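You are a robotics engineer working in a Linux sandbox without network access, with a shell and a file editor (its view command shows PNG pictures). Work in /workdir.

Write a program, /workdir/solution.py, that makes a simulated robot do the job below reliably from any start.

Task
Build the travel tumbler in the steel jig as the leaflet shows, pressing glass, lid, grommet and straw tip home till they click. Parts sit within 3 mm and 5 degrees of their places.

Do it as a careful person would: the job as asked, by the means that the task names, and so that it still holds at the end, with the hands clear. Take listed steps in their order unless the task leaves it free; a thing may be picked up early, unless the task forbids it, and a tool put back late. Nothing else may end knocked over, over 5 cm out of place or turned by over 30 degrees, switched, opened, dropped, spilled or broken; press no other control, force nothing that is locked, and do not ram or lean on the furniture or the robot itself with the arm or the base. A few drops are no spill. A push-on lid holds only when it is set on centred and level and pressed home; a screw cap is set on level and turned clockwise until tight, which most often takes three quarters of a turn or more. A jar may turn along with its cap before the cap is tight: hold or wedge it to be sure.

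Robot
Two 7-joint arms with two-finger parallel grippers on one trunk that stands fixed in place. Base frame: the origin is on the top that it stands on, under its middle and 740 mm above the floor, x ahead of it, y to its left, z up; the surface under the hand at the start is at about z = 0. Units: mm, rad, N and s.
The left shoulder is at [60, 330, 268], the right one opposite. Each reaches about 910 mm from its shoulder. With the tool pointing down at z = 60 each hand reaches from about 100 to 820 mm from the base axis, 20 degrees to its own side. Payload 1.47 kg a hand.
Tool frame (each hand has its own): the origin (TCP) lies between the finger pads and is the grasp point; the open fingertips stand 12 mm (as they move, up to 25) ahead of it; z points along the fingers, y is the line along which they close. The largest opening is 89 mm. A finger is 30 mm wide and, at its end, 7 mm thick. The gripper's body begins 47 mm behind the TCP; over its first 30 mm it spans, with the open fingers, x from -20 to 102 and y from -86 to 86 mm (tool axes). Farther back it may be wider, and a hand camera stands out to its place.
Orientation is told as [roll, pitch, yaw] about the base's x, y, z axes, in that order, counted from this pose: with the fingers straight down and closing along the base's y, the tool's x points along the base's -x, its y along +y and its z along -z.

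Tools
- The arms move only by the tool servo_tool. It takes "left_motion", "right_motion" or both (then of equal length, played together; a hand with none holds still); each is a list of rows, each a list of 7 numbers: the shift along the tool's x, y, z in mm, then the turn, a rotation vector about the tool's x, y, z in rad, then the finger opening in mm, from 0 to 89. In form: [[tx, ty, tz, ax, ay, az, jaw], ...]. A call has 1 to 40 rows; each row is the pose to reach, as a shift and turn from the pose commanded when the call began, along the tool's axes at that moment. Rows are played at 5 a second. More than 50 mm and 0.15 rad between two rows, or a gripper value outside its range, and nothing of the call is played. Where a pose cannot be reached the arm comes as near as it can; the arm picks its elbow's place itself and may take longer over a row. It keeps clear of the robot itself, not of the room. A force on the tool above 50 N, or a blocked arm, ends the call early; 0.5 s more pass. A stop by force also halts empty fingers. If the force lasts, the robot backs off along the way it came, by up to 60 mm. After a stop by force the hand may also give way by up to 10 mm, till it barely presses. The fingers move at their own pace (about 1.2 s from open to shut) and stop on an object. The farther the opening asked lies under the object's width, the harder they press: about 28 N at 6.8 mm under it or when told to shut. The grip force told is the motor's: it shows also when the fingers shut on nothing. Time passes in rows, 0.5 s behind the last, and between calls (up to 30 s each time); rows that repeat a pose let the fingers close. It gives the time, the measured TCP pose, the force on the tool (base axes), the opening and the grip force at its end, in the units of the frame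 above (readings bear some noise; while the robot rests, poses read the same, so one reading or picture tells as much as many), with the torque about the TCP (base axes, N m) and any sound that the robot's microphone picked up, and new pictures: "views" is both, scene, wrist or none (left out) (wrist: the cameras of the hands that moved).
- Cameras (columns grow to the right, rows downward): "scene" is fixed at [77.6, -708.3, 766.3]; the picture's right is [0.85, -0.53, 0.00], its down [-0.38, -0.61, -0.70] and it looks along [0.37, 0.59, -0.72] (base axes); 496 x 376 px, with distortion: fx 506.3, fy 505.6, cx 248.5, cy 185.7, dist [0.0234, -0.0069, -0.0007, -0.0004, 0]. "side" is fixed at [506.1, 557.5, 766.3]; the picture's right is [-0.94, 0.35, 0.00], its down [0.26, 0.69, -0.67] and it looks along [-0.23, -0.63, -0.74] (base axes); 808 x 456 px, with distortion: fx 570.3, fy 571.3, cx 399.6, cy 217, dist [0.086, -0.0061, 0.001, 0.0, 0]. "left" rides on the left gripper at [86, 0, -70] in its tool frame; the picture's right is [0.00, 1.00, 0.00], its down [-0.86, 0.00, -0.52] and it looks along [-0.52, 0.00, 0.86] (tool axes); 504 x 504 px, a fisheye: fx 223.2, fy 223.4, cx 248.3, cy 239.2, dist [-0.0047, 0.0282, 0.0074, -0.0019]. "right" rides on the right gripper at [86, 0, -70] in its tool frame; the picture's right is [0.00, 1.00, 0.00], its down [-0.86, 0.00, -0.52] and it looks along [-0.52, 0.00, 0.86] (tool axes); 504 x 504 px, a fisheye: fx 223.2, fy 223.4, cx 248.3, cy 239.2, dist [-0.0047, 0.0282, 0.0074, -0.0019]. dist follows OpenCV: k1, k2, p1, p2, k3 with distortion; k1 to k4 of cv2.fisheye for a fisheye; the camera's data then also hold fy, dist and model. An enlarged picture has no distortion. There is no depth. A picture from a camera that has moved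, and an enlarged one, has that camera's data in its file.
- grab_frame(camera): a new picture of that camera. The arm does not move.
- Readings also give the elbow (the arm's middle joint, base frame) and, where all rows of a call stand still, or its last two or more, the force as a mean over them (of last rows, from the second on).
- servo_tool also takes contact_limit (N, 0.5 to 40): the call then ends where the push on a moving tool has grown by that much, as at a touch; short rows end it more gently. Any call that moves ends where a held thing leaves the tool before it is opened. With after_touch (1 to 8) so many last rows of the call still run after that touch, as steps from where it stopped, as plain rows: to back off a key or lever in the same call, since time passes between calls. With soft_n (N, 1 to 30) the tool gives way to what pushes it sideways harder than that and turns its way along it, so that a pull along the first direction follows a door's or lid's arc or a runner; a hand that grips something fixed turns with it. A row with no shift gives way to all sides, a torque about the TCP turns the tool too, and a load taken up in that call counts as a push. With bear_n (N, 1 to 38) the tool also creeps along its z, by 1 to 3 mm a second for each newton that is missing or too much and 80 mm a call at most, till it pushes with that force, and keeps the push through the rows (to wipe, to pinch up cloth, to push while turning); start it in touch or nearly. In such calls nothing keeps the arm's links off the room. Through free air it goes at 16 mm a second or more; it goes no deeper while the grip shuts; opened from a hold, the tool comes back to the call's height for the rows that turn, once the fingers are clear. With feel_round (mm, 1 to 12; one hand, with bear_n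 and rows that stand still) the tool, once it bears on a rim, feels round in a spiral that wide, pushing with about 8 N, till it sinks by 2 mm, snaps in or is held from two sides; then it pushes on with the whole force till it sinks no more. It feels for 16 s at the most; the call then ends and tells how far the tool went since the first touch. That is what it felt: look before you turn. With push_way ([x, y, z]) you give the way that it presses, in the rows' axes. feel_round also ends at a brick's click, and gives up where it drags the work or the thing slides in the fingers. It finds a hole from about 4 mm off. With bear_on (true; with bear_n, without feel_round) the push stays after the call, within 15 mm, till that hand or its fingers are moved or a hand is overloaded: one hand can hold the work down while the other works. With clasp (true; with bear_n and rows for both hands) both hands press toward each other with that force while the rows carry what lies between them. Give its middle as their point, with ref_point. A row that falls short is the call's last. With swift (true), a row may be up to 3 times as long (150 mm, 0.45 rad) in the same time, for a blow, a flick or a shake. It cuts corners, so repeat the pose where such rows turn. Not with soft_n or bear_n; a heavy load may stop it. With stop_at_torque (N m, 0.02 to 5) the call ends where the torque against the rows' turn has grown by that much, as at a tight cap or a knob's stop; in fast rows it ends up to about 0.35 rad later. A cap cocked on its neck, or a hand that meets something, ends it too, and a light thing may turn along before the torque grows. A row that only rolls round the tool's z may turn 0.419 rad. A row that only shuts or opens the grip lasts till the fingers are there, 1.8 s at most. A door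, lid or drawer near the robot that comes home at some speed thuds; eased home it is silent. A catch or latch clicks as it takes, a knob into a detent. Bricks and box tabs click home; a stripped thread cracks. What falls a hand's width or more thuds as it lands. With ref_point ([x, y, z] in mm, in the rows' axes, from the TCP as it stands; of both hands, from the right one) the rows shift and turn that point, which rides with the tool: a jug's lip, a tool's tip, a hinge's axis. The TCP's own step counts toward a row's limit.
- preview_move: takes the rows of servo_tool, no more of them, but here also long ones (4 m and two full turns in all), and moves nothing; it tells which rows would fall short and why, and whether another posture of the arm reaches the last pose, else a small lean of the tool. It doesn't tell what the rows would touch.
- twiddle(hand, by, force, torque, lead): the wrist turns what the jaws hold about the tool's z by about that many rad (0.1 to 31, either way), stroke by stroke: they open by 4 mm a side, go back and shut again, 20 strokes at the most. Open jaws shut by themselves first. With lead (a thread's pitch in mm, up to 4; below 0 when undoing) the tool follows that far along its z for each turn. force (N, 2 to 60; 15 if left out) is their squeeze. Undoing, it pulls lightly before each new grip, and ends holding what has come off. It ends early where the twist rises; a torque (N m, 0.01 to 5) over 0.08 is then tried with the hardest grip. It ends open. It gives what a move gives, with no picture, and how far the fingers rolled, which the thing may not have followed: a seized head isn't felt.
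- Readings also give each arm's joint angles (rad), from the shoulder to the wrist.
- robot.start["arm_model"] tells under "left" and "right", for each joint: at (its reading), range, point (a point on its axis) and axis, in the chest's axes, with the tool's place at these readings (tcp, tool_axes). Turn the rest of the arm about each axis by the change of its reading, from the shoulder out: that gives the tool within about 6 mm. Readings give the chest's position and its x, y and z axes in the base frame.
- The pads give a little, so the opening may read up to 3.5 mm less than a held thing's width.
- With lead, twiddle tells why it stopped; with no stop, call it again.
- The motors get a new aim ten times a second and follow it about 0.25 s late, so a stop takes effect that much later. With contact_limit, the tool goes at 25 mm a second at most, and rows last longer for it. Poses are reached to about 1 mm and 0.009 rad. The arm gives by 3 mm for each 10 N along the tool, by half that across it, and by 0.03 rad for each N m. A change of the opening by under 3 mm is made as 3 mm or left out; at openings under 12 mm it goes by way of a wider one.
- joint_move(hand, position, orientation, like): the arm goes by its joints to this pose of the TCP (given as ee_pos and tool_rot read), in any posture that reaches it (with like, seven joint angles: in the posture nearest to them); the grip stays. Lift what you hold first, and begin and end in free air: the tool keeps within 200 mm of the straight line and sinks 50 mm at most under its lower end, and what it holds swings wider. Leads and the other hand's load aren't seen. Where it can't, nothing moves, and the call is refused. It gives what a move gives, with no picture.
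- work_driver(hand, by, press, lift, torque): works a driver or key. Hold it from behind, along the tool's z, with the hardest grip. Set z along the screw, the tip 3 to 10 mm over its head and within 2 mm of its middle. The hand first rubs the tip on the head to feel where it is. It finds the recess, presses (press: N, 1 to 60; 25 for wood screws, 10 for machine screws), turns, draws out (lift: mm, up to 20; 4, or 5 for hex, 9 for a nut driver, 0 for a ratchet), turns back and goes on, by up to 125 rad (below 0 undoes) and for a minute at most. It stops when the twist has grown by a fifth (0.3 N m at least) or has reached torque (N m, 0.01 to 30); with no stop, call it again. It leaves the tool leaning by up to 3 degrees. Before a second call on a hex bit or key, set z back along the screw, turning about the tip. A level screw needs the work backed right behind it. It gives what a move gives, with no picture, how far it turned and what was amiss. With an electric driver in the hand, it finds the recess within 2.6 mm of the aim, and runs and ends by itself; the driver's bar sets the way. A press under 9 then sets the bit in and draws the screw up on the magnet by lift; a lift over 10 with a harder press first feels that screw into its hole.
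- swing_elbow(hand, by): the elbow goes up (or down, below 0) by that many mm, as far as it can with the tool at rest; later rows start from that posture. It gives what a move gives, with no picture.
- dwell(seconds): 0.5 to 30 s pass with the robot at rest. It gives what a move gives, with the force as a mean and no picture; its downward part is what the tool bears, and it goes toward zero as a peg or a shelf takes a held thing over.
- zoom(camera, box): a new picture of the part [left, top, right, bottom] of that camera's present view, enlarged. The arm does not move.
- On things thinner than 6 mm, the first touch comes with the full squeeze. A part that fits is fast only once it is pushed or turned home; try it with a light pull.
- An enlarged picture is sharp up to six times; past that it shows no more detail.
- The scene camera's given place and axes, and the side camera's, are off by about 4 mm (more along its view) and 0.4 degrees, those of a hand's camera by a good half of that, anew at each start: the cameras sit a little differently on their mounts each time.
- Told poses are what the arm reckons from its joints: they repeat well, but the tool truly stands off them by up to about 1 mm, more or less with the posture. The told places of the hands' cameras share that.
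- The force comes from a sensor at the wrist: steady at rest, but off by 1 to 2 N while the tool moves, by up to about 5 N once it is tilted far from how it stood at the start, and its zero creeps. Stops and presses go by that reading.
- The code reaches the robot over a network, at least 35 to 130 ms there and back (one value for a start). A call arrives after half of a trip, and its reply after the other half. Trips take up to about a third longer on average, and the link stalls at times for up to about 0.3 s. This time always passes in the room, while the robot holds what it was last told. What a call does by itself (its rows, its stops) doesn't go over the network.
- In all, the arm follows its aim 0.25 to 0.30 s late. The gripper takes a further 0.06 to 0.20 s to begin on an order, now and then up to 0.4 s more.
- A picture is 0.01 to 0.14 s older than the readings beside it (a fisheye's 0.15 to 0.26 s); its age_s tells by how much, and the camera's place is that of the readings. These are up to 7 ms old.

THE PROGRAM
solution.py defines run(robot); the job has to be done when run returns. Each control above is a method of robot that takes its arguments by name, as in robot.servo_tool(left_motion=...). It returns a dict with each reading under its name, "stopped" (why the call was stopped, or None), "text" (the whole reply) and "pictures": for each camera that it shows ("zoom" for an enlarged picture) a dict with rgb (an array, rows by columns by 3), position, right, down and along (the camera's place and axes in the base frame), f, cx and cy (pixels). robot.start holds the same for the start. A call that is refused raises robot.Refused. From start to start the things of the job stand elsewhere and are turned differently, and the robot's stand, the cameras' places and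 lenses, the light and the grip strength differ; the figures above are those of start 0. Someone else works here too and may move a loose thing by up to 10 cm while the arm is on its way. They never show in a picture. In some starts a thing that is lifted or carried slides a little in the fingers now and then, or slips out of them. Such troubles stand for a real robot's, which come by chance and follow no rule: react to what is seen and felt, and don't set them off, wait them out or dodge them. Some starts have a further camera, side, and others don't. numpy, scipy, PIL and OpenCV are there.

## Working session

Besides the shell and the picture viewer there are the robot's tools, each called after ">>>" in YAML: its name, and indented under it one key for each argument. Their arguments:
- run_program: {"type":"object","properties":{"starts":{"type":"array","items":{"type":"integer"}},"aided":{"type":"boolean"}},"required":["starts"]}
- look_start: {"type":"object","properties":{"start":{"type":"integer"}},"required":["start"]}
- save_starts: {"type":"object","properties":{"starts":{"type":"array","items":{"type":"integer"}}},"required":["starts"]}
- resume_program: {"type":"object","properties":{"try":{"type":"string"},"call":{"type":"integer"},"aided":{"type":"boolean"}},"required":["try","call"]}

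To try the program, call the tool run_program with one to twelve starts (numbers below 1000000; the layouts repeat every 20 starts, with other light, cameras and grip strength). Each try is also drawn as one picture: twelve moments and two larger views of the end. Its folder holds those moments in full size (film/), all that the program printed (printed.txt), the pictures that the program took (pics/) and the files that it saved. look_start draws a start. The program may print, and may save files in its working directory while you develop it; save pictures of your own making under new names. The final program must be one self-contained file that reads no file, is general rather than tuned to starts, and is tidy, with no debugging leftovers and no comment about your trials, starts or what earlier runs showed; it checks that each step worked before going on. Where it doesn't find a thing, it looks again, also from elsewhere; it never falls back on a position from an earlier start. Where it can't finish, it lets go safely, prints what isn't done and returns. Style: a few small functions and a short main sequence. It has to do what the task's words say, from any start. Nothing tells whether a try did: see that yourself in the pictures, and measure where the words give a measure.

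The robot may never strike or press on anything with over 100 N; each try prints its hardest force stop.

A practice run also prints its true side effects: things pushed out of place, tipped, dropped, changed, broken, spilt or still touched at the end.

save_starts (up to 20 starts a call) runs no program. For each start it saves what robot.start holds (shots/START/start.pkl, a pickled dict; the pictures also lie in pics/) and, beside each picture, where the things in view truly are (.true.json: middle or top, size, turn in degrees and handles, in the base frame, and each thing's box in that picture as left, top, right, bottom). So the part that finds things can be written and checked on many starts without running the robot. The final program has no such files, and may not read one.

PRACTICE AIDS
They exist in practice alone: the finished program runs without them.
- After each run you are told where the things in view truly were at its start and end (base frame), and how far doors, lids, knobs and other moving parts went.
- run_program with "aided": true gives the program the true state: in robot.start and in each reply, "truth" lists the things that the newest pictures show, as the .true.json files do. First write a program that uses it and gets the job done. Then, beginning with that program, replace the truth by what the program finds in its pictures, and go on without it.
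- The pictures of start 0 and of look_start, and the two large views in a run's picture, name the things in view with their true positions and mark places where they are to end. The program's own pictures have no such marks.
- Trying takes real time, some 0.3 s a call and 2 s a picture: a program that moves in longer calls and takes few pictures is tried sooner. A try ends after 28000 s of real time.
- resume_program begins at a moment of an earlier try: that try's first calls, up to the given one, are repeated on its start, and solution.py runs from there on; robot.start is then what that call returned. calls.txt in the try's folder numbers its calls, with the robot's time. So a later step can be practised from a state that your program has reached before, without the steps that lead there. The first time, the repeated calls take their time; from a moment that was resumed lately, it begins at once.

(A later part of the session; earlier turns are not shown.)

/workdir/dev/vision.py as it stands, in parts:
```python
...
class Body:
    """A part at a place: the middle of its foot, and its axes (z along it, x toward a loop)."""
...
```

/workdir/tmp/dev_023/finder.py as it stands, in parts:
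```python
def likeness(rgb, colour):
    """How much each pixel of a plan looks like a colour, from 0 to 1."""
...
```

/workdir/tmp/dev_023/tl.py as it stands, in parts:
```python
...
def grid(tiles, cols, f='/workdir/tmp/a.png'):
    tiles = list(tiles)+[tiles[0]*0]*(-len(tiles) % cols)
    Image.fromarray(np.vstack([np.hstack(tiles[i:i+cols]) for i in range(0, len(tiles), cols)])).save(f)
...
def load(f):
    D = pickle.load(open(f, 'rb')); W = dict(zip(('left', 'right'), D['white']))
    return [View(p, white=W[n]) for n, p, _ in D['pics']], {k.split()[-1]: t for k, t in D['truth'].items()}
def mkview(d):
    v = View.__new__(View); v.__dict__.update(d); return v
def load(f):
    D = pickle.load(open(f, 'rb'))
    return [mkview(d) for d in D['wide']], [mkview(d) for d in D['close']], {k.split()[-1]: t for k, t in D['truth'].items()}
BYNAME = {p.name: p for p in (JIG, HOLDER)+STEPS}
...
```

>>> run_program:
  starts: [61,62,63,64,65,66,67,68,69,70,72,77]
  aided: true

```text
start 61: the program ran to its end; ended at 493 s after 277 calls; force stops 0; side effects: none; picture: runs/026_start61/film.png
truly, at the start (base frame, mm): steel jig middle [200.0, 73.0, 11.0], turned 96.0 degrees; silicone boot middle [232.0, 242.0, 19.0], turned 91.0 degrees; cork band middle [342.0, 244.0, 26.0], turned 91.0 degrees; carry ring middle [230.0, 335.0, 11.0], turned 151.0 degrees; long steel straw middle [349.0, -251.0, 103.0], turned 91.0 degrees; slim tumbler glass middle [340.0, 338.0, 70.0], turned 91.0 degrees; tumbler lid middle [348.0, -159.0, 19.0], turned 91.0 degrees; straw grommet middle [238.0, -160.0, 15.0], turned 91.0 degrees; straw tip middle [239.0, -252.0, 21.0], turned 91.0 degrees; red lid tray middle [294.0, -207.0, 15.0], turned -89.0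 degrees; tumbler leaflet middle [563.0, 52.0, 133.0], turned -91.0 degrees; tea towel middle [440.0, -499.0, 23.0], its own corners [[573.0, -412.0, 22.0], [556.0, -496.0, 1.0], [343.0, -536.0, 1.0], [464.0, -472.0, 45.0]], 24% lying open; red body tray middle [286.0, 290.0, 7.0], turned -89.0 degrees
truly, at the end (base frame, mm): steel jig middle [200.0, 73.0, 11.0], turned 96.0 degrees; silicone boot middle [200.0, 74.0, 26.0], turned 125.0 degrees; cork band middle [247.0, 271.0, 34.0], turned 165.0 degrees; carry ring middle [255.0, 328.0, 11.0], turned 151.0 degrees; long steel straw middle [200.0, 74.0, 118.0], turned 91.0 degrees; slim tumbler glass middle [200.0, 74.0, 81.0], turned 95.0 degrees; tumbler lid middle [200.0, 74.0, 151.0], turned 91.0 degrees; straw grommet middle [200.0, 74.0, 165.0], turned 99.0 degrees; straw tip middle [239.0, -252.0, 21.0], turned 90.0 degrees; tea towel middle [440.0, -499.0, 23.0], its own corners [[573.0, -412.0, 22.0], [556.0, -496.0, 1.0], [343.0, -536.0, 1.0], [464.0, -472.0, 45.0]], 24% lying open; red body tray middle [286.0, 290.0, 7.0], turned -89.0 degrees; red lid tray middle [294.0, -207.0, 15.0], turned -89.0 degrees
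Trying again: the cork band slipped out of the fingers
Trying again: the carry ring slipped out of the fingers
Trying again: the grommet slipped out of the fingers
Trying again: the straw tip slipped out of the fingers
The tumbler is built.

start 62: the program ran to its end; ended at 566 s after 306 calls; force stops 0; side effects: none; picture: runs/026_start62/film.png
truly, at the start (base frame, mm): steel jig middle [278.0, 48.0, 11.0], turned -41.0 degrees; silicone boot middle [286.0, 234.0, 19.0], turned 100.0 degrees; cork band middle [394.0, 252.0, 26.0], turned 100.0 degrees; carry ring middle [270.0, 325.0, 11.0], turned 160.0 degrees; long steel straw middle [391.0, -249.0, 103.0], turned 88.0 degrees; slim tumbler glass middle [379.0, 345.0, 70.0], turned 100.0 degrees; tumbler lid middle [393.0, -157.0, 19.0], turned 88.0 degrees; straw grommet middle [283.0, -154.0, 15.0], turned 88.0 degrees; straw tip middle [281.0, -246.0, 21.0], turned 88.0 degrees; tumbler leaflet middle [591.0, 15.0, 133.0], turned -85.0 degrees; red lid tray middle [337.0, -202.0, 15.0], turned -92.0 degrees; red body tray middle [332.0, 289.0, 7.0], turned -80.0 degrees; tea towel middle [490.0, -499.0, 23.0], its own corners [[623.0, -412.0, 22.0], [606.0, -496.0, 1.0], [393.0, -536.0, 1.0], [514.0, -472.0, 45.0]], 24% lying open
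truly, at the end (base frame, mm): steel jig middle [278.0, 48.0, 11.0], turned -41.0 degrees; silicone boot middle [277.0, 49.0, 26.0], turned 102.0 degrees; cork band middle [277.0, 48.0, 95.0], turned 70.0 degrees; carry ring middle [317.0, 307.0, 11.0], turned 180.0 degrees; long steel straw middle [277.0, 49.0, 118.0], turned 88.0 degrees; slim tumbler glass middle [277.0, 49.0, 81.0], turned 100.0 degrees; tumbler lid middle [277.0, 49.0, 151.0], turned 85.0 degrees; straw grommet middle [277.0, 49.0, 164.0], turned 90.0 degrees; straw tip middle [294.0, -23.0, 7.0], turned 169.0 degrees; tea towel middle [490.0, -499.0, 23.0], its own corners [[623.0, -412.0, 22.0], [606.0, -496.0, 1.0], [393.0, -536.0, 1.0], [514.0, -472.0, 45.0]], 24% lying open; red body tray middle [332.0, 289.0, 7.0], turned -80.0 degrees; red lid tray middle [337.0, -202.0, 15.0], turned -92.0 degrees
Trying again: the cork band slipped out of the fingers
Trying again: the carry ring slipped out of the fingers
Trying again: the grommet slipped out of the fingers
Trying again: the straw tip slipped out of the fingers
The tumbler is built.

start 63: the program ran to its end; ended at 314 s after 166 calls; force stops 0; side effects: none; picture: runs/026_start63/film.png
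truly, at the start (base frame, mm): steel jig middle [226.0, 146.0, 11.0], turned 136.0 degrees; silicone boot middle [232.0, 347.0, 19.0], turned 93.0 degrees; cork band middle [342.0, 352.0, 26.0], turned 93.0 degrees; carry ring middle [228.0, 439.0, 11.0], turned 153.0 degrees; long steel straw middle [357.0, -187.0, 103.0], turned 91.0 degrees; slim tumbler glass middle [338.0, 446.0, 70.0], turned 93.0 degrees; tumbler lid middle [356.0, -95.0, 19.0], turned 91.0 degrees; straw grommet middle [246.0, -96.0, 15.0], turned 91.0 degrees; straw tip middle [247.0, -188.0, 21.0], turned 91.0 degrees; tumbler leaflet middle [548.0, 171.0, 133.0], turned -95.0 degrees; red lid tray middle [301.0, -143.0, 15.0], turned -89.0 degrees; red body tray middle [285.0, 396.0, 7.0], turned -87.0 degrees; tea towel middle [440.0, -399.0, 23.0], its own corners [[573.0, -312.0, 22.0], [556.0, -396.0, 1.0], [343.0, -436.0, 1.0], [463.0, -372.0, 45.0]], 24% lying open
truly, at the end (base frame, mm): steel jig middle [226.0, 146.0, 11.0], turned 136.0 degrees; silicone boot middle [235.0, 147.0, 33.0], turned 61.0 degrees; cork band middle [342.0, 352.0, 26.0], turned 93.0 degrees; carry ring middle [172.0, 168.0, 21.0], turned -139.0 degrees; long steel straw middle [357.0, -187.0, 103.0], turned 91.0 degrees; slim tumbler glass middle [338.0, 446.0, 70.0], turned 93.0 degrees; tumbler lid middle [356.0, -95.0, 19.0], turned 91.0 degrees; straw grommet middle [246.0, -18.0, 10.0], turned 7.0 degrees; straw tip middle [218.0, 136.0, 34.0], turned 30.0 degrees; tea towel middle [440.0, -399.0, 23.0], its own corners [[573.0, -312.0, 22.0], [556.0, -396.0, 1.0], [343.0, -436.0, 1.0], [463.0, -372.0, 45.0]], 24% lying open; red body tray middle [285.0, 396.0, 7.0], turned -87.0 degrees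; tumbler leaflet middle [548.0, 171.0, 133.0], turned -95.0 degrees
Trying again: the boot slipped out of the fingers
Trying again: the carry ring slipped out of the fingers
Trying again: the grommet slipped out of the fingers
Trying again: the straw tip slipped out of the fingers
The tumbler is built.

start 64: the program ran to its end; ended at 311 s after 165 calls; force stops 0; side effects: none; picture: runs/026_start64/film.png
truly, at the start (base frame, mm): steel jig middle [286.0, -123.0, 11.0], turned -170.0 degrees; silicone boot middle [288.0, 133.0, 19.0], turned 84.0 degrees; cork band middle [397.0, 122.0, 26.0], turned 84.0 degrees; carry ring middle [297.0, 225.0, 11.0], turned 144.0 degrees; long steel straw middle [406.0, -378.0, 103.0], turned 91.0 degrees; slim tumbler glass middle [407.0, 215.0, 70.0], turned 84.0 degrees; tumbler lid middle [405.0, -286.0, 19.0], turned 91.0 degrees; straw grommet middle [295.0, -288.0, 15.0], turned 91.0 degrees; straw tip middle [296.0, -380.0, 21.0], turned 91.0 degrees; tumbler leaflet middle [605.0, -32.0, 133.0], turned -88.0 degrees; tea towel middle [490.0, -599.0, 23.0], its own corners [[623.0, -512.0, 22.0], [606.0, -596.0, 1.0], [393.0, -636.0, 1.0], [513.0, -572.0, 45.0]], 24% lying open; red lid tray middle [351.0, -334.0, 15.0], turned -89.0 degrees; red body tray middle [347.0, 174.0, 7.0], turned -96.0 degrees
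truly, at the end (base frame, mm): steel jig middle [286.0, -123.0, 11.0], turned -170.0 degrees; silicone boot middle [275.0, 103.0, 24.0], turned 83.0 degrees; cork band middle [397.0, 122.0, 26.0], turned 84.0 degrees; carry ring middle [262.0, -83.0, 28.0], turned -81.0 degrees; long steel straw middle [406.0, -378.0, 103.0], turned 91.0 degrees; slim tumbler glass middle [407.0, 215.0, 70.0], turned 84.0 degrees; tumbler lid middle [405.0, -286.0, 19.0], turned 91.0 degrees; straw grommet middle [274.0, -244.0, 15.0], turned 98.0 degrees; straw tip middle [301.0, -129.0, 28.0], turned 93.0 degrees; red lid tray middle [350.0, -334.0, 15.0], turned -89.0 degrees; tea towel middle [490.0, -599.0, 23.0], its own corners [[623.0, -512.0, 22.0], [606.0, -596.0, 1.0], [393.0, -636.0, 1.0], [513.0, -572.0, 45.0]], 24% lying open; red body tray middle [347.0, 174.0, 7.0], turned -96.0 degrees
Trying again: the boot slipped out of the fingers
Trying again: the carry ring slipped out of the fingers
Trying again: the grommet slipped out of the fingers
Trying again: the straw tip slipped out of the fingers
The tumbler is built.

start 65: the program ran to its end; ended at 302 s after 163 calls; force stops 0; side effects: none; picture: runs/026_start65/film.png
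truly, at the start (base frame, mm): steel jig middle [362.0, 47.0, 11.0], turned -152.0 degrees; silicone boot middle [290.0, 215.0, 19.0], turned 85.0 degrees; cork band middle [400.0, 206.0, 26.0], turned 85.0 degrees; carry ring middle [298.0, 307.0, 11.0], turned 145.0 degrees; long steel straw middle [391.0, -257.0, 103.0], turned 87.0 degrees; slim tumbler glass middle [407.0, 300.0, 70.0], turned 85.0 degrees; tumbler lid middle [395.0, -165.0, 19.0], turned 87.0 degrees; straw grommet middle [285.0, -160.0, 15.0], turned 87.0 degrees; straw tip middle [281.0, -252.0, 21.0], turned 87.0 degrees; tumbler leaflet middle [592.0, 63.0, 133.0], turned -90.0 degrees; red lid tray middle [338.0, -210.0, 15.0], turned -93.0 degrees; red body tray middle [349.0, 257.0, 7.0], turned -95.0 degrees; tea towel middle [490.0, -499.0, 23.0], its own corners [[623.0, -412.0, 22.0], [606.0, -496.0, 1.0], [393.0, -536.0, 1.0], [514.0, -472.0, 45.0]], 24% lying open
truly, at the end (base frame, mm): steel jig middle [362.0, 47.0, 11.0], turned -152.0 degrees; silicone boot middle [351.0, 49.0, 34.0], turned 81.0 degrees; cork band middle [400.0, 206.0, 26.0], turned 85.0 degrees; carry ring middle [339.0, 279.0, 11.0], turned 139.0 degrees; long steel straw middle [391.0, -257.0, 103.0], turned 87.0 degrees; slim tumbler glass middle [407.0, 300.0, 70.0], turned 85.0 degrees; tumbler lid middle [395.0, -165.0, 19.0], turned 87.0 degrees; straw grommet middle [387.0, 28.0, 31.0], turned 78.0 degrees; straw tip middle [374.0, -58.0, 7.0], turned 101.0 degrees; tea towel middle [490.0, -499.0, 23.0], its own corners [[623.0, -412.0, 22.0], [606.0, -496.0, 1.0], [393.0, -536.0, 1.0], [514.0, -472.0, 45.0]], 24% lying open; red body tray middle [349.0, 257.0, 7.0], turned -95.0 degrees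; red lid tray middle [338.0, -210.0, 15.0], turned -93.0 degrees
Trying again: the boot slipped out of the fingers
Trying again: the carry ring slipped out of the fingers
Trying again: the grommet slipped out of the fingers
Trying again: the straw tip slipped out of the fingers
The tumbler is built.

start 66: the program ran to its end; ended at 501 s after 279 calls; force stops 0; side effects: none; picture: runs/026_start66/film.png
truly, at the start (base frame, mm): steel jig middle [293.0, 4.0, 11.0], turned -14.0 degrees; silicone boot middle [278.0, 231.0, 19.0], turned 91.0 degrees; cork band middle [388.0, 233.0, 26.0], turned 91.0 degrees; carry ring middle [277.0, 324.0, 11.0], turned 151.0 degrees; long steel straw middle [398.0, -266.0, 103.0], turned 94.0 degrees; slim tumbler glass middle [387.0, 327.0, 70.0], turned 91.0 degrees; tumbler lid middle [392.0, -174.0, 19.0], turned 94.0 degrees; straw grommet middle [282.0, -181.0, 15.0], turned 94.0 degrees; straw tip middle [288.0, -273.0, 21.0], turned 94.0 degrees; red lid tray middle [340.0, -224.0, 15.0], turned -86.0 degrees; tumbler leaflet middle [587.0, -4.0, 133.0], turned -92.0 degrees; red body tray middle [332.0, 279.0, 7.0], turned -89.0 degrees
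truly, at the end (base frame, mm): steel jig middle [292.0, 5.0, 11.0], turned -14.0 degrees; silicone boot middle [292.0, 4.0, 26.0], turned 84.0 degrees; cork band middle [292.0, 4.0, 95.0], turned 91.0 degrees; carry ring middle [327.0, 261.0, 11.0], turned -151.0 degrees; long steel straw middle [292.0, 3.0, 118.0], turned 96.0 degrees; slim tumbler glass middle [292.0, 4.0, 81.0], turned 91.0 degrees; tumbler lid middle [292.0, 4.0, 151.0], turned 94.0 degrees; straw grommet middle [292.0, 4.0, 165.0], turned 76.0 degrees; straw tip middle [267.0, -279.0, 12.0], turned 102.0 degrees; tea towel middle [490.0, -499.0, 23.0], its own corners [[623.0, -412.0, 22.0], [606.0, -496.0, 1.0], [393.0, -536.0, 1.0], [514.0, -472.0, 45.0]], 24% lying open; red body tray middle [332.0, 279.0, 7.0], turned -89.0 degrees; red lid tray middle [340.0, -224.0, 15.0], turned -86.0 degrees
Trying again: the cork band slipped out of the fingers
Trying again: the carry ring slipped out of the fingers
Trying again: the carry ring slipped out of the fingers
Trying again: the grommet slipped out of the fingers
Trying again: the straw tip slipped out of the fingers
The tumbler is built.

start 67: the program ran to its end; ended at 326 s after 164 calls; force stops 0; side effects: none; picture: runs/026_start67/film.png
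truly, at the start (base frame, mm): steel jig middle [243.0, 47.0, 11.0], turned -21.0 degrees; silicone boot middle [232.0, 219.0, 19.0], turned 84.0 degrees; cork band middle [341.0, 207.0, 26.0], turned 84.0 degrees; carry ring middle [242.0, 311.0, 11.0], turned 144.0 degrees; long steel straw middle [347.0, -241.0, 103.0], turned 90.0 degrees; slim tumbler glass middle [351.0, 300.0, 70.0], turned 84.0 degrees; tumbler lid middle [348.0, -149.0, 19.0], turned 90.0 degrees; straw grommet middle [238.0, -148.0, 15.0], turned 90.0 degrees; straw tip middle [237.0, -240.0, 21.0], turned 90.0 degrees; tumbler leaflet middle [550.0, 54.0, 133.0], turned -89.0 degrees; red lid tray middle [293.0, -195.0, 15.0], turned -90.0 degrees; tea towel middle [440.0, -499.0, 23.0], its own corners [[573.0, -412.0, 22.0], [556.0, -496.0, 1.0], [343.0, -536.0, 1.0], [464.0, -472.0, 45.0]], 24% lying open; red body tray middle [291.0, 259.0, 7.0], turned -96.0 degrees
truly, at the end (base frame, mm): steel jig middle [243.0, 47.0, 11.0], turned -21.0 degrees; silicone boot middle [251.0, 46.0, 33.0], turned 73.0 degrees; cork band middle [341.0, 207.0, 26.0], turned 84.0 degrees; carry ring middle [216.0, 97.0, 24.0], turned -129.0 degrees; long steel straw middle [347.0, -241.0, 103.0], turned 90.0 degrees; slim tumbler glass middle [351.0, 300.0, 70.0], turned 84.0 degrees; tumbler lid middle [348.0, -149.0, 19.0], turned 90.0 degrees; straw grommet middle [236.0, 50.0, 31.0], turned 67.0 degrees; straw tip middle [235.0, 33.0, 36.0], turned 119.0 degrees; tea towel middle [440.0, -499.0, 23.0], its own corners [[573.0, -412.0, 22.0], [556.0, -496.0, 1.0], [343.0, -536.0, 1.0], [464.0, -472.0, 45.0]], 24% lying open; red body tray middle [291.0, 259.0, 7.0], turned -96.0 degrees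; red lid tray middle [293.0, -195.0, 15.0], turned -90.0 degrees
Trying again: the boot slipped out of the fingers
Trying again: the carry ring slipped out of the fingers
Trying again: the grommet slipped out of the fingers
Trying again: the straw tip slipped out of the fingers
The tumbler is built.

start 68: the program ran to its end; ended at 621 s after 376 calls; force stops 0; side effects: none; picture: runs/026_start68/film.png
truly, at the start (base frame, mm): steel jig middle [310.0, -114.0, 11.0], turned -161.0 degrees; silicone boot middle [272.0, 130.0, 19.0], turned 80.0 degrees; cork band middle [381.0, 111.0, 26.0], turned 80.0 degrees; carry ring middle [288.0, 221.0, 11.0], turned 140.0 degrees; long steel straw middle [404.0, -357.0, 103.0], turned 99.0 degrees; slim tumbler glass middle [397.0, 204.0, 70.0], turned 80.0 degrees; tumbler lid middle [390.0, -266.0, 19.0], turned 99.0 degrees; straw grommet middle [281.0, -283.0, 15.0], turned 99.0 degrees; straw tip middle [296.0, -374.0, 21.0], turned 99.0 degrees; tea towel middle [490.0, -599.0, 23.0], its own corners [[623.0, -512.0, 22.0], [606.0, -596.0, 1.0], [393.0, -636.0, 1.0], [514.0, -572.0, 45.0]], 24% lying open; red lid tray middle [343.0, -321.0, 15.0], turned -81.0 degrees; tumbler leaflet middle [612.0, -76.0, 133.0], turned -89.0 degrees; red body tray middle [334.0, 167.0, 7.0], turned -100.0 degrees
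truly, at the end (base frame, mm): steel jig middle [310.0, -114.0, 11.0], turned -161.0 degrees; silicone boot middle [310.0, -114.0, 26.0], turned 80.0 degrees; cork band middle [310.0, -114.0, 95.0], turned 80.0 degrees; carry ring middle [344.0, 169.0, 11.0], turned 74.0 degrees; long steel straw middle [311.0, -114.0, 118.0], turned 101.0 degrees; slim tumbler glass middle [310.0, -114.0, 81.0], turned 80.0 degrees; tumbler lid middle [311.0, -114.0, 151.0], turned 171.0 degrees; straw grommet middle [310.0, -114.0, 165.0], turned 93.0 degrees; straw tip middle [491.0, -266.0, 7.0], turned -113.0 degrees; tea towel middle [490.0, -599.0, 23.0], its own corners [[623.0, -512.0, 22.0], [606.0, -596.0, 1.0], [393.0, -636.0, 1.0], [514.0, -572.0, 45.0]], 24% lying open; red lid tray middle [343.0, -321.0, 15.0], turned -81.0 degrees
Trying again: the carry ring slipped out of the fingers
Trying again: the lid is not where it was
Trying again: the lid slipped out of the fingers
Trying again: the grommet slipped out of the fingers
Trying again: the straw tip slipped out of the fingers
The tumbler is built.

start 69: the program ran to its end; ended at 534 s after 302 calls; force stops 0; side effects: none; picture: runs/026_start69/film.png
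truly, at the start (base frame, mm): steel jig middle [295.0, -93.0, 11.0], turned 87.0 degrees; silicone boot middle [248.0, 142.0, 19.0], turned 89.0 degrees; cork band middle [358.0, 139.0, 26.0], turned 89.0 degrees; carry ring middle [250.0, 234.0, 11.0], turned 149.0 degrees; long steel straw middle [357.0, -375.0, 103.0], turned 96.0 degrees; slim tumbler glass middle [360.0, 233.0, 70.0], turned 89.0 degrees; tumbler lid middle [348.0, -284.0, 19.0], turned 96.0 degrees; straw grommet middle [238.0, -295.0, 15.0], turned 96.0 degrees; straw tip middle [247.0, -386.0, 21.0], turned 96.0 degrees; tumbler leaflet middle [545.0, -111.0, 133.0], turned -88.0 degrees; red lid tray middle [298.0, -336.0, 15.0], turned -84.0 degrees; tea towel middle [440.0, -599.0, 23.0], its own corners [[573.0, -512.0, 22.0], [556.0, -596.0, 1.0], [343.0, -636.0, 1.0], [463.0, -572.0, 45.0]], 24% lying open; red body tray middle [304.0, 187.0, 7.0], turned -91.0 degrees
truly, at the end (base frame, mm): steel jig middle [295.0, -93.0, 11.0], turned 87.0 degrees; silicone boot middle [296.0, -93.0, 26.0], turned 87.0 degrees; cork band middle [293.0, 3.0, 29.0], turned 5.0 degrees; carry ring middle [283.0, 178.0, 11.0], turned -177.0 degrees; long steel straw middle [298.0, -93.0, 118.0], turned 97.0 degrees; slim tumbler glass middle [296.0, -93.0, 81.0], turned 86.0 degrees; tumbler lid middle [296.0, -92.0, 151.0], turned 96.0 degrees; straw grommet middle [208.0, -375.0, 15.0], turned -72.0 degrees; straw tip middle [296.0, -92.0, 229.0], turned 84.0 degrees; tea towel middle [440.0, -599.0, 23.0], its own corners [[573.0, -512.0, 22.0], [556.0, -596.0, 1.0], [343.0, -636.0, 1.0], [463.0, -572.0, 45.0]], 24% lying open; red lid tray middle [298.0, -336.0, 15.0], turned -84.0 degrees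; red body tray middle [304.0, 187.0, 7.0], turned -91.0 degrees
Trying again: the cork band slipped out of the fingers
Trying again: the carry ring slipped out of the fingers
Trying again: the grommet slipped out of the fingers
Trying again: the straw tip slipped out of the fingers
The tumbler is built.

start 70: the program ran to its end; ended at 355 s after 183 calls; force stops 0; side effects: none; picture: runs/026_start70/film.png
truly, at the start (base frame, mm): steel jig middle [287.0, 7.0, 11.0], turned 91.0 degrees; silicone boot middle [289.0, 215.0, 19.0], turned 94.0 degrees; cork band middle [399.0, 222.0, 26.0], turned 94.0 degrees; carry ring middle [284.0, 308.0, 11.0], turned 154.0 degrees; long steel straw middle [406.0, -267.0, 103.0], turned 90.0 degrees; slim tumbler glass middle [393.0, 316.0, 70.0], turned 94.0 degrees; tumbler lid middle [405.0, -175.0, 19.0], turned 90.0 degrees; straw grommet middle [295.0, -175.0, 15.0], turned 90.0 degrees; straw tip middle [296.0, -267.0, 21.0], turned 90.0 degrees; tumbler leaflet middle [600.0, 106.0, 133.0], turned -95.0 degrees; red lid tray middle [350.0, -222.0, 15.0], turned -90.0 degrees; red body tray middle [341.0, 265.0, 7.0], turned -86.0 degrees; tea towel middle [490.0, -499.0, 23.0], its own corners [[623.0, -412.0, 22.0], [606.0, -496.0, 1.0], [393.0, -536.0, 1.0], [514.0, -472.0, 45.0]], 24% lying open
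truly, at the end (base frame, mm): steel jig middle [267.0, -40.0, 11.0], turned 93.0 degrees; silicone boot middle [258.0, -42.0, 33.0], turned 91.0 degrees; cork band middle [399.0, 222.0, 26.0], turned 94.0 degrees; carry ring middle [239.0, 64.0, 6.0], turned 110.0 degrees; long steel straw middle [406.0, -267.0, 103.0], turned 90.0 degrees; slim tumbler glass middle [393.0, 316.0, 70.0], turned 94.0 degrees; tumbler lid middle [405.0, -175.0, 19.0], turned 90.0 degrees; straw grommet middle [265.0, -83.0, 34.0], turned 102.0 degrees; straw tip middle [285.0, -216.0, 12.0], turned -6.0 degrees; tea towel middle [490.0, -499.0, 23.0], its own corners [[623.0, -412.0, 22.0], [606.0, -496.0, 1.0], [393.0, -536.0, 1.0], [514.0, -472.0, 45.0]], 24% lying open; red body tray middle [341.0, 265.0, 7.0], turned -86.0 degrees; red lid tray middle [350.0, -222.0, 15.0], turned -90.0 degrees
Trying again: the boot slipped out of the fingers
Trying again: the carry ring slipped out of the fingers
Trying again: the grommet slipped out of the fingers
Trying again: the straw tip slipped out of the fingers
The tumbler is built.

start 72: the program ran to its end; ended at 545 s after 298 calls; force stops 0; side effects: none; picture: runs/026_start72/film.png
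truly, at the start (base frame, mm): steel jig middle [401.0, -50.0, 11.0], turned -83.0 degrees; silicone boot middle [280.0, 167.0, 19.0], turned 88.0 degrees; cork band middle [390.0, 164.0, 26.0], turned 88.0 degrees; carry ring middle [283.0, 260.0, 11.0], turned 148.0 degrees; long steel straw middle [400.0, -314.0, 103.0], turned 95.0 degrees; slim tumbler glass middle [393.0, 258.0, 70.0], turned 88.0 degrees; tumbler lid middle [392.0, -223.0, 19.0], turned 95.0 degrees; straw grommet middle [283.0, -231.0, 15.0], turned 95.0 degrees; straw tip middle [290.0, -323.0, 21.0], turned 95.0 degrees; tea towel middle [490.0, -549.0, 23.0], its own corners [[623.0, -462.0, 22.0], [606.0, -546.0, 1.0], [393.0, -586.0, 1.0], [513.0, -522.0, 45.0]], 24% lying open; tumbler leaflet middle [600.0, -53.0, 133.0], turned -91.0 degrees; red lid tray middle [341.0, -274.0, 15.0], turned -85.0 degrees; red body tray middle [336.0, 213.0, 7.0], turned -92.0 degrees
truly, at the end (base frame, mm): steel jig middle [401.0, -50.0, 11.0], turned -83.0 degrees; silicone boot middle [401.0, -50.0, 26.0], turned 91.0 degrees; cork band middle [402.0, -50.0, 95.0], turned 133.0 degrees; carry ring middle [339.0, -62.0, 22.0], turned -130.0 degrees; long steel straw middle [401.0, -50.0, 118.0], turned 95.0 degrees; slim tumbler glass middle [401.0, -50.0, 81.0], turned 89.0 degrees; tumbler lid middle [401.0, -50.0, 151.0], turned 95.0 degrees; straw grommet middle [401.0, -50.0, 165.0], turned 84.0 degrees; straw tip middle [295.0, -260.0, 12.0], turned 5.0 degrees; tea towel middle [490.0, -549.0, 23.0], its own corners [[623.0, -462.0, 22.0], [606.0, -546.0, 1.0], [393.0, -586.0, 1.0], [513.0, -522.0, 45.0]], 24% lying open; red lid tray middle [341.0, -274.0, 15.0], turned -85.0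 degrees; red body tray middle [336.0, 213.0, 7.0], turned -92.0 degrees
Trying again: the cork band slipped out of the fingers
Trying again: the carry ring slipped out of the fingers
Trying again: the grommet slipped out of the fingers
Trying again: the straw tip slipped out of the fingers
The tumbler is built.

start 77: the program ran to its end; ended at 448 s after 238 calls; force stops 0; side effects: none; picture: runs/026_start77/film.png
truly, at the start (base frame, mm): steel jig middle [398.0, -98.0, 11.0], turned 67.0 degrees; silicone boot middle [274.0, 171.0, 19.0], turned 78.0 degrees; cork band middle [382.0, 149.0, 26.0], turned 78.0 degrees; carry ring middle [293.0, 262.0, 11.0], turned 138.0 degrees; long steel straw middle [399.0, -373.0, 103.0], turned 86.0 degrees; slim tumbler glass middle [401.0, 241.0, 70.0], turned 78.0 degrees; tumbler lid middle [407.0, -281.0, 19.0], turned 86.0 degrees; straw grommet middle [297.0, -273.0, 15.0], turned 86.0 degrees; straw tip middle [290.0, -364.0, 21.0], turned 86.0 degrees; tumbler leaflet middle [600.0, -102.0, 133.0], turned -95.0 degrees; red lid tray middle [348.0, -324.0, 15.0], turned -94.0 degrees; tea towel middle [490.0, -599.0, 23.0], its own corners [[623.0, -512.0, 22.0], [606.0, -596.0, 1.0], [393.0, -636.0, 1.0], [513.0, -572.0, 45.0]], 24% lying open; red body tray middle [338.0, 206.0, 7.0], turned -102.0 degrees
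truly, at the end (base frame, mm): steel jig middle [398.0, -98.0, 11.0], turned 67.0 degrees; silicone boot middle [398.0, -98.0, 26.0], turned 81.0 degrees; cork band middle [399.0, -98.0, 95.0], turned 79.0 degrees; carry ring middle [517.0, 149.0, 24.0], turned -171.0 degrees; long steel straw middle [400.0, -373.0, 103.0], turned 86.0 degrees; slim tumbler glass middle [398.0, -98.0, 81.0], turned 78.0 degrees; tumbler lid middle [399.0, -97.0, 152.0], turned 85.0 degrees; straw grommet middle [320.0, -200.0, 10.0], turned 118.0 degrees; straw tip middle [290.0, -364.0, 21.0], turned 83.0 degrees; tea towel middle [490.0, -599.0, 23.0], its own corners [[623.0, -512.0, 22.0], [606.0, -596.0, 1.0], [393.0, -636.0, 1.0], [513.0, -572.0, 45.0]], 24% lying open; red lid tray middle [348.0, -324.0, 15.0], turned -94.0 degrees; red body tray middle [338.0, 206.0, 7.0], turned -102.0 degrees
Trying again: the carry ring slipped out of the fingers
Trying again: the lid slipped out of the fingers
Trying again: the grommet slipped out of the fingers
Trying again: the straw tip slipped out of the fingers
The tumbler is built.
```

```bash
cd /workdir && for r in runs/026_*; do grep -h 'DROP\|LANDED' $r/log.txt | sed -e 's/^ *//' -e 's/  */ /g' -e 's/\.0//g' | awk -v r=${r##*start} '/DROP/{d=$0; sub(/.*near/,"",d); next}{sub(/LANDED /,""); sub(/ tray.*/,""); print r, $0, "from", d}'; done | sort -k2,2 | cut -c1-110; cat dev/tl.py | head -30
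```

```text
61 band ([247, 271, 34], 90, 165) jig [199.5 71.9 0. ] from  [199.5 97.1 223.4]
62 band ([269, 204, 26], 0, 69) jig [279.3 47.6 -0.1] from  [395.3 251.6 223.6]
66 band ([293, 4, 95], 0, 91) jig [292.9 3. 0.6] from  [292.9 2.2 223.6]
69 band ([293, 3, 29], 90, 5) jig [294.8 -92.3 -0.2] from  [295.8 -67.8 223.8]
72 band ([386, 162, 26], 0, 133) jig [402.4 -49.8 0.3] from  [392.9 132.5 224.4]
63 boot ([235, 147, 33], 18, 59) jig [227.9 147. 0.2] from  [252.7 143.3 88.6]
64 boot ([275, 103, 24], 11, 83) jig [ 285.2 -123.5 0. ] from  [262.1 67.6 89.1]
65 boot ([352, 48, 34], 18, 83) jig [362.9 47.6 -0.2] from  [336.7 47.9 89.3]
67 boot ([251, 46, 33], 16, 73) jig [243.3 46.1 -0.1] from  [269.1 47.4 89.3]
70 boot ([258, -42, 33], 18, 91) jig [268.5 -40.4 0.3] from  [241.5 -40.8 88.6]
61 grommet ([200, 74, 165], 0, 99) jig [199.5 71.9 0. ] from  [200.2 74.1 222.6]
62 grommet ([284, -153, 15], 0, 91) jig [279.3 47.6 -0.1] from  [ 283.2 -153.6 200.6]
63 grommet ([246, -18, 10], 65, 7) jig [227.9 147. 0.2] from  [243.6 -63.1 222.3]
64 grommet ([274, -244, 15], 64, 98) jig [ 285.2 -123.5 0. ] from  [ 291.9 -257.6 222. ]
65 grommet ([389, 28, 32], 57, 74) jig [362.9 47.6 -0.2] from  [374.9 36.4 222.3]
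66 grommet ([292, 4, 165], 0, 77) jig [292.9 3. 0.6] from  [291.9 5. 223. ]
67 grommet ([236, 50, 31], 106, 65) jig [243.3 46.1 -0.1] from  [243.3 34.9 222.4]
68 grommet ([311, -113, 170], 33, 127) jig [ 309.2 -114.2 0. ] from  [ 311.2 -126.1 222.2]
69 grommet ([209, -376, 15], 180, -73) jig [294.8 -92.3 -0.2] from  [ 245.4 -277.2 222.9]
70 grommet ([265, -83, 34], 90, 102) jig [268.5 -40.4 0.3] from  [268.5 -51.4 222.5]
72 grommet ([401, -50, 165], 0, 84) jig [402.4 -49.8 0.3] from  [400.9 -49.4 222.6]
77 grommet ([320, -200, 10], 65, 118) jig [399.5 -97. -0.4] from  [ 348.3 -191.1 222.6]
68 lid ([329, -291, 19], 0, 97) jig [ 309.2 -114.2 0. ] from  [ 331. -292. 208.7]
77 lid ([399, -97, 152], 0, 85) jig [399.5 -97. -0.4] from  [398.3 -98.6 209. ]
61 ring ([255, 328, 11], 0, 151) jig [199.5 71.9 0. ] from  [264.3 328.4 201.8]
62 ring ([317, 307, 11], 0, 180) jig [279.3 47.6 -0.1] from  [299.3 303.2 201.9]
63 ring ([188, 157, 36], 28, -134) jig [227.9 147. 0.2] from  [197.6 165.1 201.2]
64 ring ([262, -83, 28], 0, -81) jig [ 285.2 -123.5 0. ] from  [271.6 -90.8 202. ]
65 ring ([339, 279, 11], 0, 139) jig [362.9 47.6 -0.2] from  [320.5 280.6 179.2]
66 ring ([327, 261, 11], 0, -151) jig [292.9 3. 0.6] from  [325.1 248.9 201.3]
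67 ring ([216, 97, 24], 33, -129) jig [243.3 46.1 -0.1] from  [233.7 102.4 201.9]
68 ring ([344, 169, 11], 0, 74) jig [ 309.2 -114.2 0. ] from  [308.4 193.2 201.4]
69 ring ([283, 178, 11], 0, -177) jig [294.8 -92.3 -0.2] from  [274.2 160.7 201.8]
70 ring ([239, 64, 6], 0, 110) jig [268.5 -40.4 0.3] from  [283.4 137.3 201.8]
72 ring ([388, -50, 147], 51, -104) jig [402.4 -49.8 0.3] from  [412. -29.2 201.8]
77 ring ([517, 149, 24], 90, -171) jig [399.5 -97. -0.4] from  [352.2 67.8 202.1]
61 tip ([239, -252, 21], 0, 90) jig [199.5 71.9 0. ] from  [ 239.3 -249.9 160. ]
62 tip ([294, -23, 7], 97, 169) jig [279.3 47.6 -0.1] from  [277.1 10.5 285.9]
63 tip ([218, 136, 34], 17, 30) jig [227.9 147. 0.2] from  [227.9 140.2 286.1]
64 tip ([301, -129, 28], 0, 93) jig [ 285.2 -123.5 0. ] from  [ 297.1 -130.4 286.1]
65 tip ([374, -58, 7], 97, 101) jig [362.9 47.6 -0.2] from  [374.9 40.7 286.3]
66 tip ([267, -279, 12], 98, 102) jig [292.9 3. 0.6] from  [ 288.7 -272.3 112.8]
67 tip ([235, 33, 36], 30, 119) jig [243.3 46.1 -0.1] from  [243.3 39. 285.9]
68 tip ([491, -266, 7], 97, -113) jig [ 309.2 -114.2 0. ] from  [ 311. -114.1 286.3]
69 tip ([296, -92, 229], 7, 84) jig [294.8 -92.3 -0.2] from  [295.1 -97.5 287.8]
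70 tip ([285, -216, 12], 97, -6) jig [268.5 -40.4 0.3] from  [ 286.7 -204.5 282.1]
72 tip ([295, -260, 12], 97, 5) jig [402.4 -49.8 0.3] from  [ 314. -264.1 281.4]
77 tip ([290, -364, 21], 0, 83) jig [399.5 -97. -0.4] from  [ 290.7 -365.7 160.2]
import sys
for _f in ('vision', 'finder', 'motion'): exec(open(f'/workdir/dev/{_f}.py').read())
import json, glob, pickle, time
from PIL import Image
np.set_printoptions(precision=2, suppress=True, linewidth=200)
BY = {p.name.split()[-1]: p for p in (JIG,)+STEPS}
def loadpic(f):
    j = json.load(open(f.replace('.png', '.json'))); j = {k: np.array(v) if isinstance(v, list) else v for k, v in j.items()}
    j['rgb'] = np.array(Image.open(f).convert('RGB')); return j
def overlay(v, b, hiders=(), N=None, zoom=1):
    im = (255*np.clip(v.rgb/255, 0, 1)**.7).astype(np.uint8); im = cv2.resize(im, None, fx=zoom, fy=zoom, interpolation=cv2.INTER_CUBIC)
    for u in v.pixels(b.edges(v.eye, hiders)[0]): cv2.circle(im, tuple((((u+.5)*zoom-.5)*16).astype(int)), 10, (255,255,0), -1, cv2.LINE_AA, 4)
    return cv2.resize(im, (N, N), interpolation=cv2.INTER_AREA) if N else im
def grid(tiles, cols, f='/workdir/tmp/a.png'):
    tiles = list(tiles)+[tiles[0]*0]*(-len(tiles) % cols)
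    Image.fromarray(np.vstack([np.hstack(tiles[i:i+cols]) for i in range(0, len(tiles), cols)])).save(f)
def centre(t):
    c = np.array([*t['centre'][:2], 0.]); a = np.radians(t['yaw'])
    return c - 11.5*np.array([np.cos(a), np.sin(a), 0])*('ring' in t['name'])
def load(f):
    D = pickle.load(open(f, 'rb')); W = dict(zip(('left', 'right'), D['white']))
    return [View(p, white=W[n]) for n, p, _ in D['pics']], {k.split()[-1]: t for k, t in D['truth'].items()}
def mkview(d):
    v = View.__new__(View); v.__dict__.update(d); return v
def load(f):
    D = pickle.load(open(f, 'rb'))
    return [mkview(d) for d in D['wide']], [mkview(d) for d in D['close']], {k.split()[-1]: t for k, t in D['truth'].items()}
BYNAME = {p.name: p for p in (JIG, HOLDER)+STEPS}
def loadfit(f):
    D = pickle.load(open(f, 'rb')); v = mkview(D['view']); v.rgb = v.rgb.astype(np.float32)
```

```bash
cd /workdir && cat > dev/t_drop.py <<'EOF'
exec(open('/workdir/dev/tl.py').read())
def loaddrop(f):
    D = pickle.load(open(f, 'rb'))
    for k in 'views', 'wide':
        D[k] = [mkview(d) for d in D[k]]
        for v in D[k]: v.rgb = v.rgb.astype(np.float32)
    D['part'] = BYNAME[D['part']]; D['others'] = [Body(BYNAME[n], f, a) for n, f, a in D['others']]
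    return D
if __name__ == '__main__':
    tiles = []
    for f in sys.argv[1:]:
        D = loaddrop(f)
        for v in D['views']:
            im = (255*np.clip(v.rgb/255, 0, 1)**.7).astype(np.uint8); m = likeness(v.rgb, D['part'].colour)
            tiles += [cv2.resize(im, (160, 160), interpolation=cv2.INTER_AREA)]
        tiles += [np.dstack([cv2.resize((255*likeness(v.rgb, D['part'].colour)).astype(np.uint8), (160, 160), interpolation=cv2.INTER_AREA)]*3) for v in D['views'][1:2]]
    grid(tiles, 8)
EOF
python dev/t_drop.py runs/026_start{62,65,68,70,69,66}/drop_tip.pkl runs/026_start{63,65,68,69}/drop_grommet.pkl runs/026_start{67,72,77,70}/drop_ring.pkl runs/026_start{61,69}/drop_band.pkl runs/026_start63/drop_boot.pkl runs/026_start68/drop_lid.pkl
```

```text
(no output)
```

View /workdir/tmp/a.png

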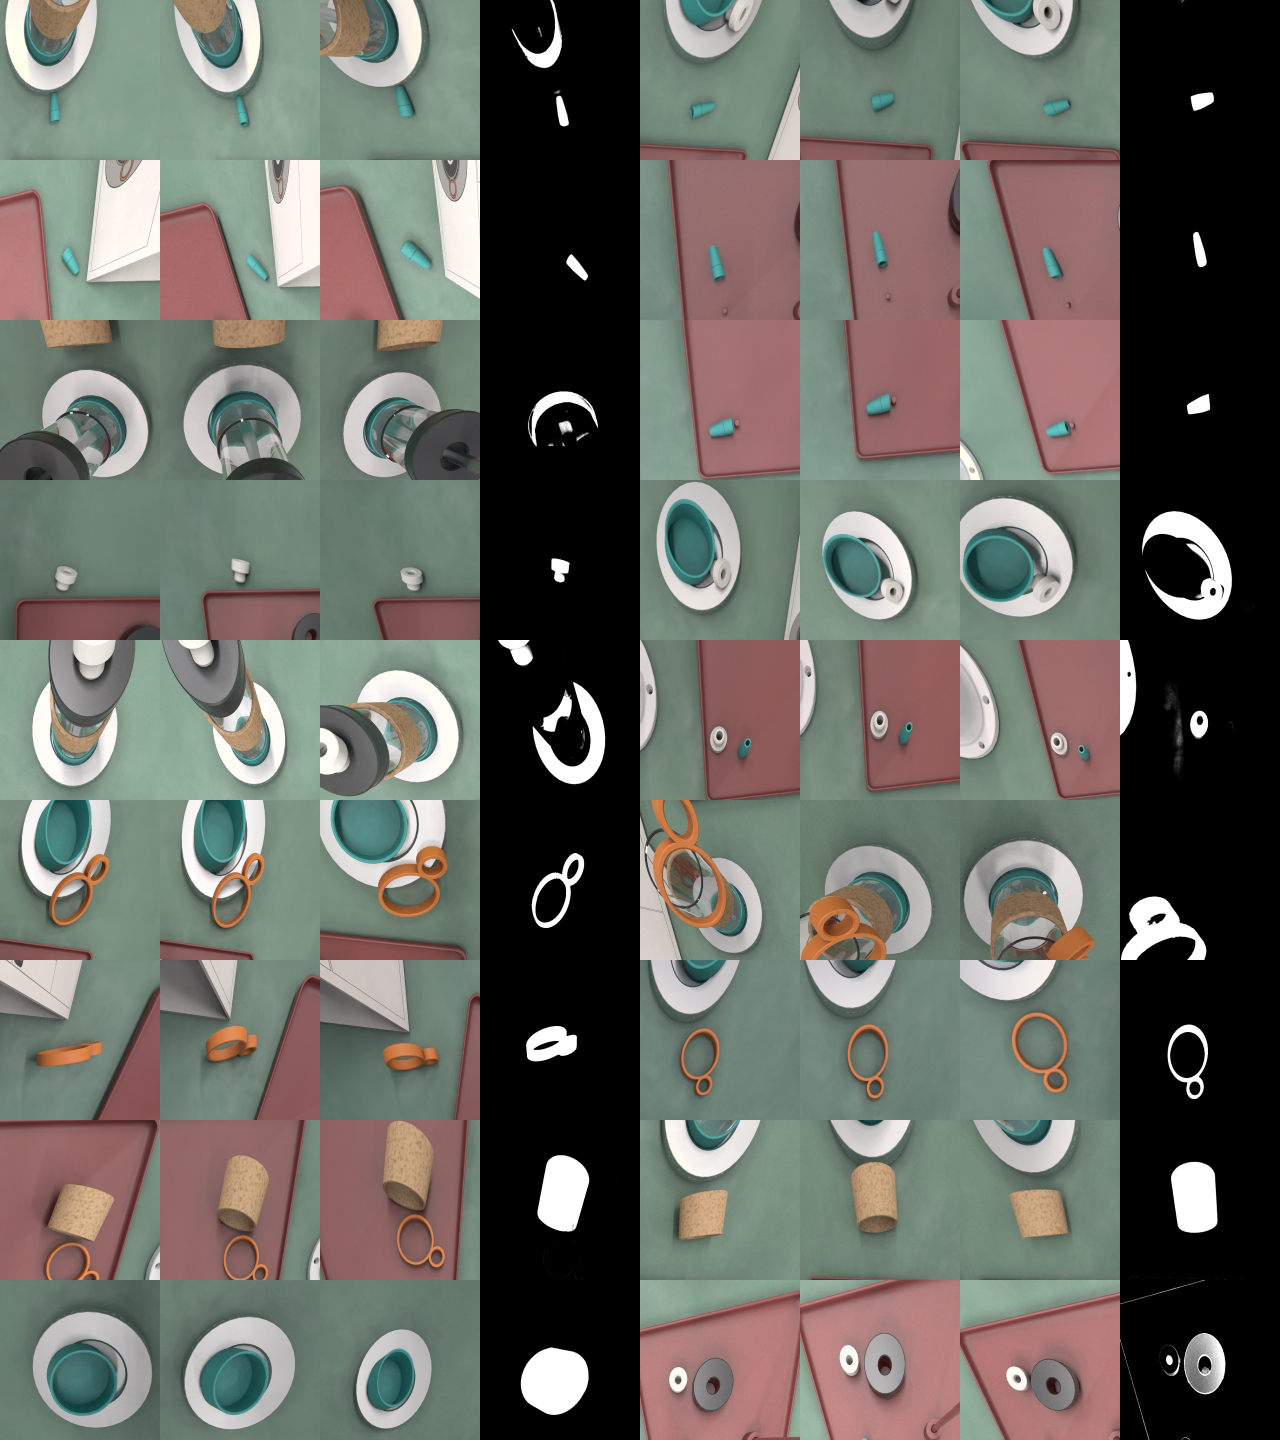

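```bash
cd /workdir && ls && ls dev && wc -l dev/vision.py dev/finder.py dev/motion.py dev/job.py dev/tail.py && cat dev/build.sh
```

```text
dev
pics
runs
shots
solution.py
start0
tmp
base.py
build.sh
col.py
drop.py
finder.py
job.py
last.sh
mont.py
motion.py
p1.py
p2.py
p3.py
p4.py
p5.py
p6.py
p7.py
p8.py
probe.sh
probe_base.py
q1.py
q2.py
q3.py
q_drop.py
seg.sh
side.py
slides.py
snaps.py
sum.sh
t2.py
t_drop.py
t_edges.py
t_find.py
t_fit.py
t_hand.py
t_sq.py
tail.py
tl.py
top.py
vision.py
  307 dev/vision.py
  131 dev/finder.py
  191 dev/motion.py
  544 dev/job.py
   87 dev/tail.py
 1260 total
cd /workdir; cat dev/vision.py dev/finder.py dev/motion.py dev/job.py > solution.py
[ "$1" = final ] || cat dev/tail.py >> solution.py
python -c "import solution"; rm -rf __pycache__
```

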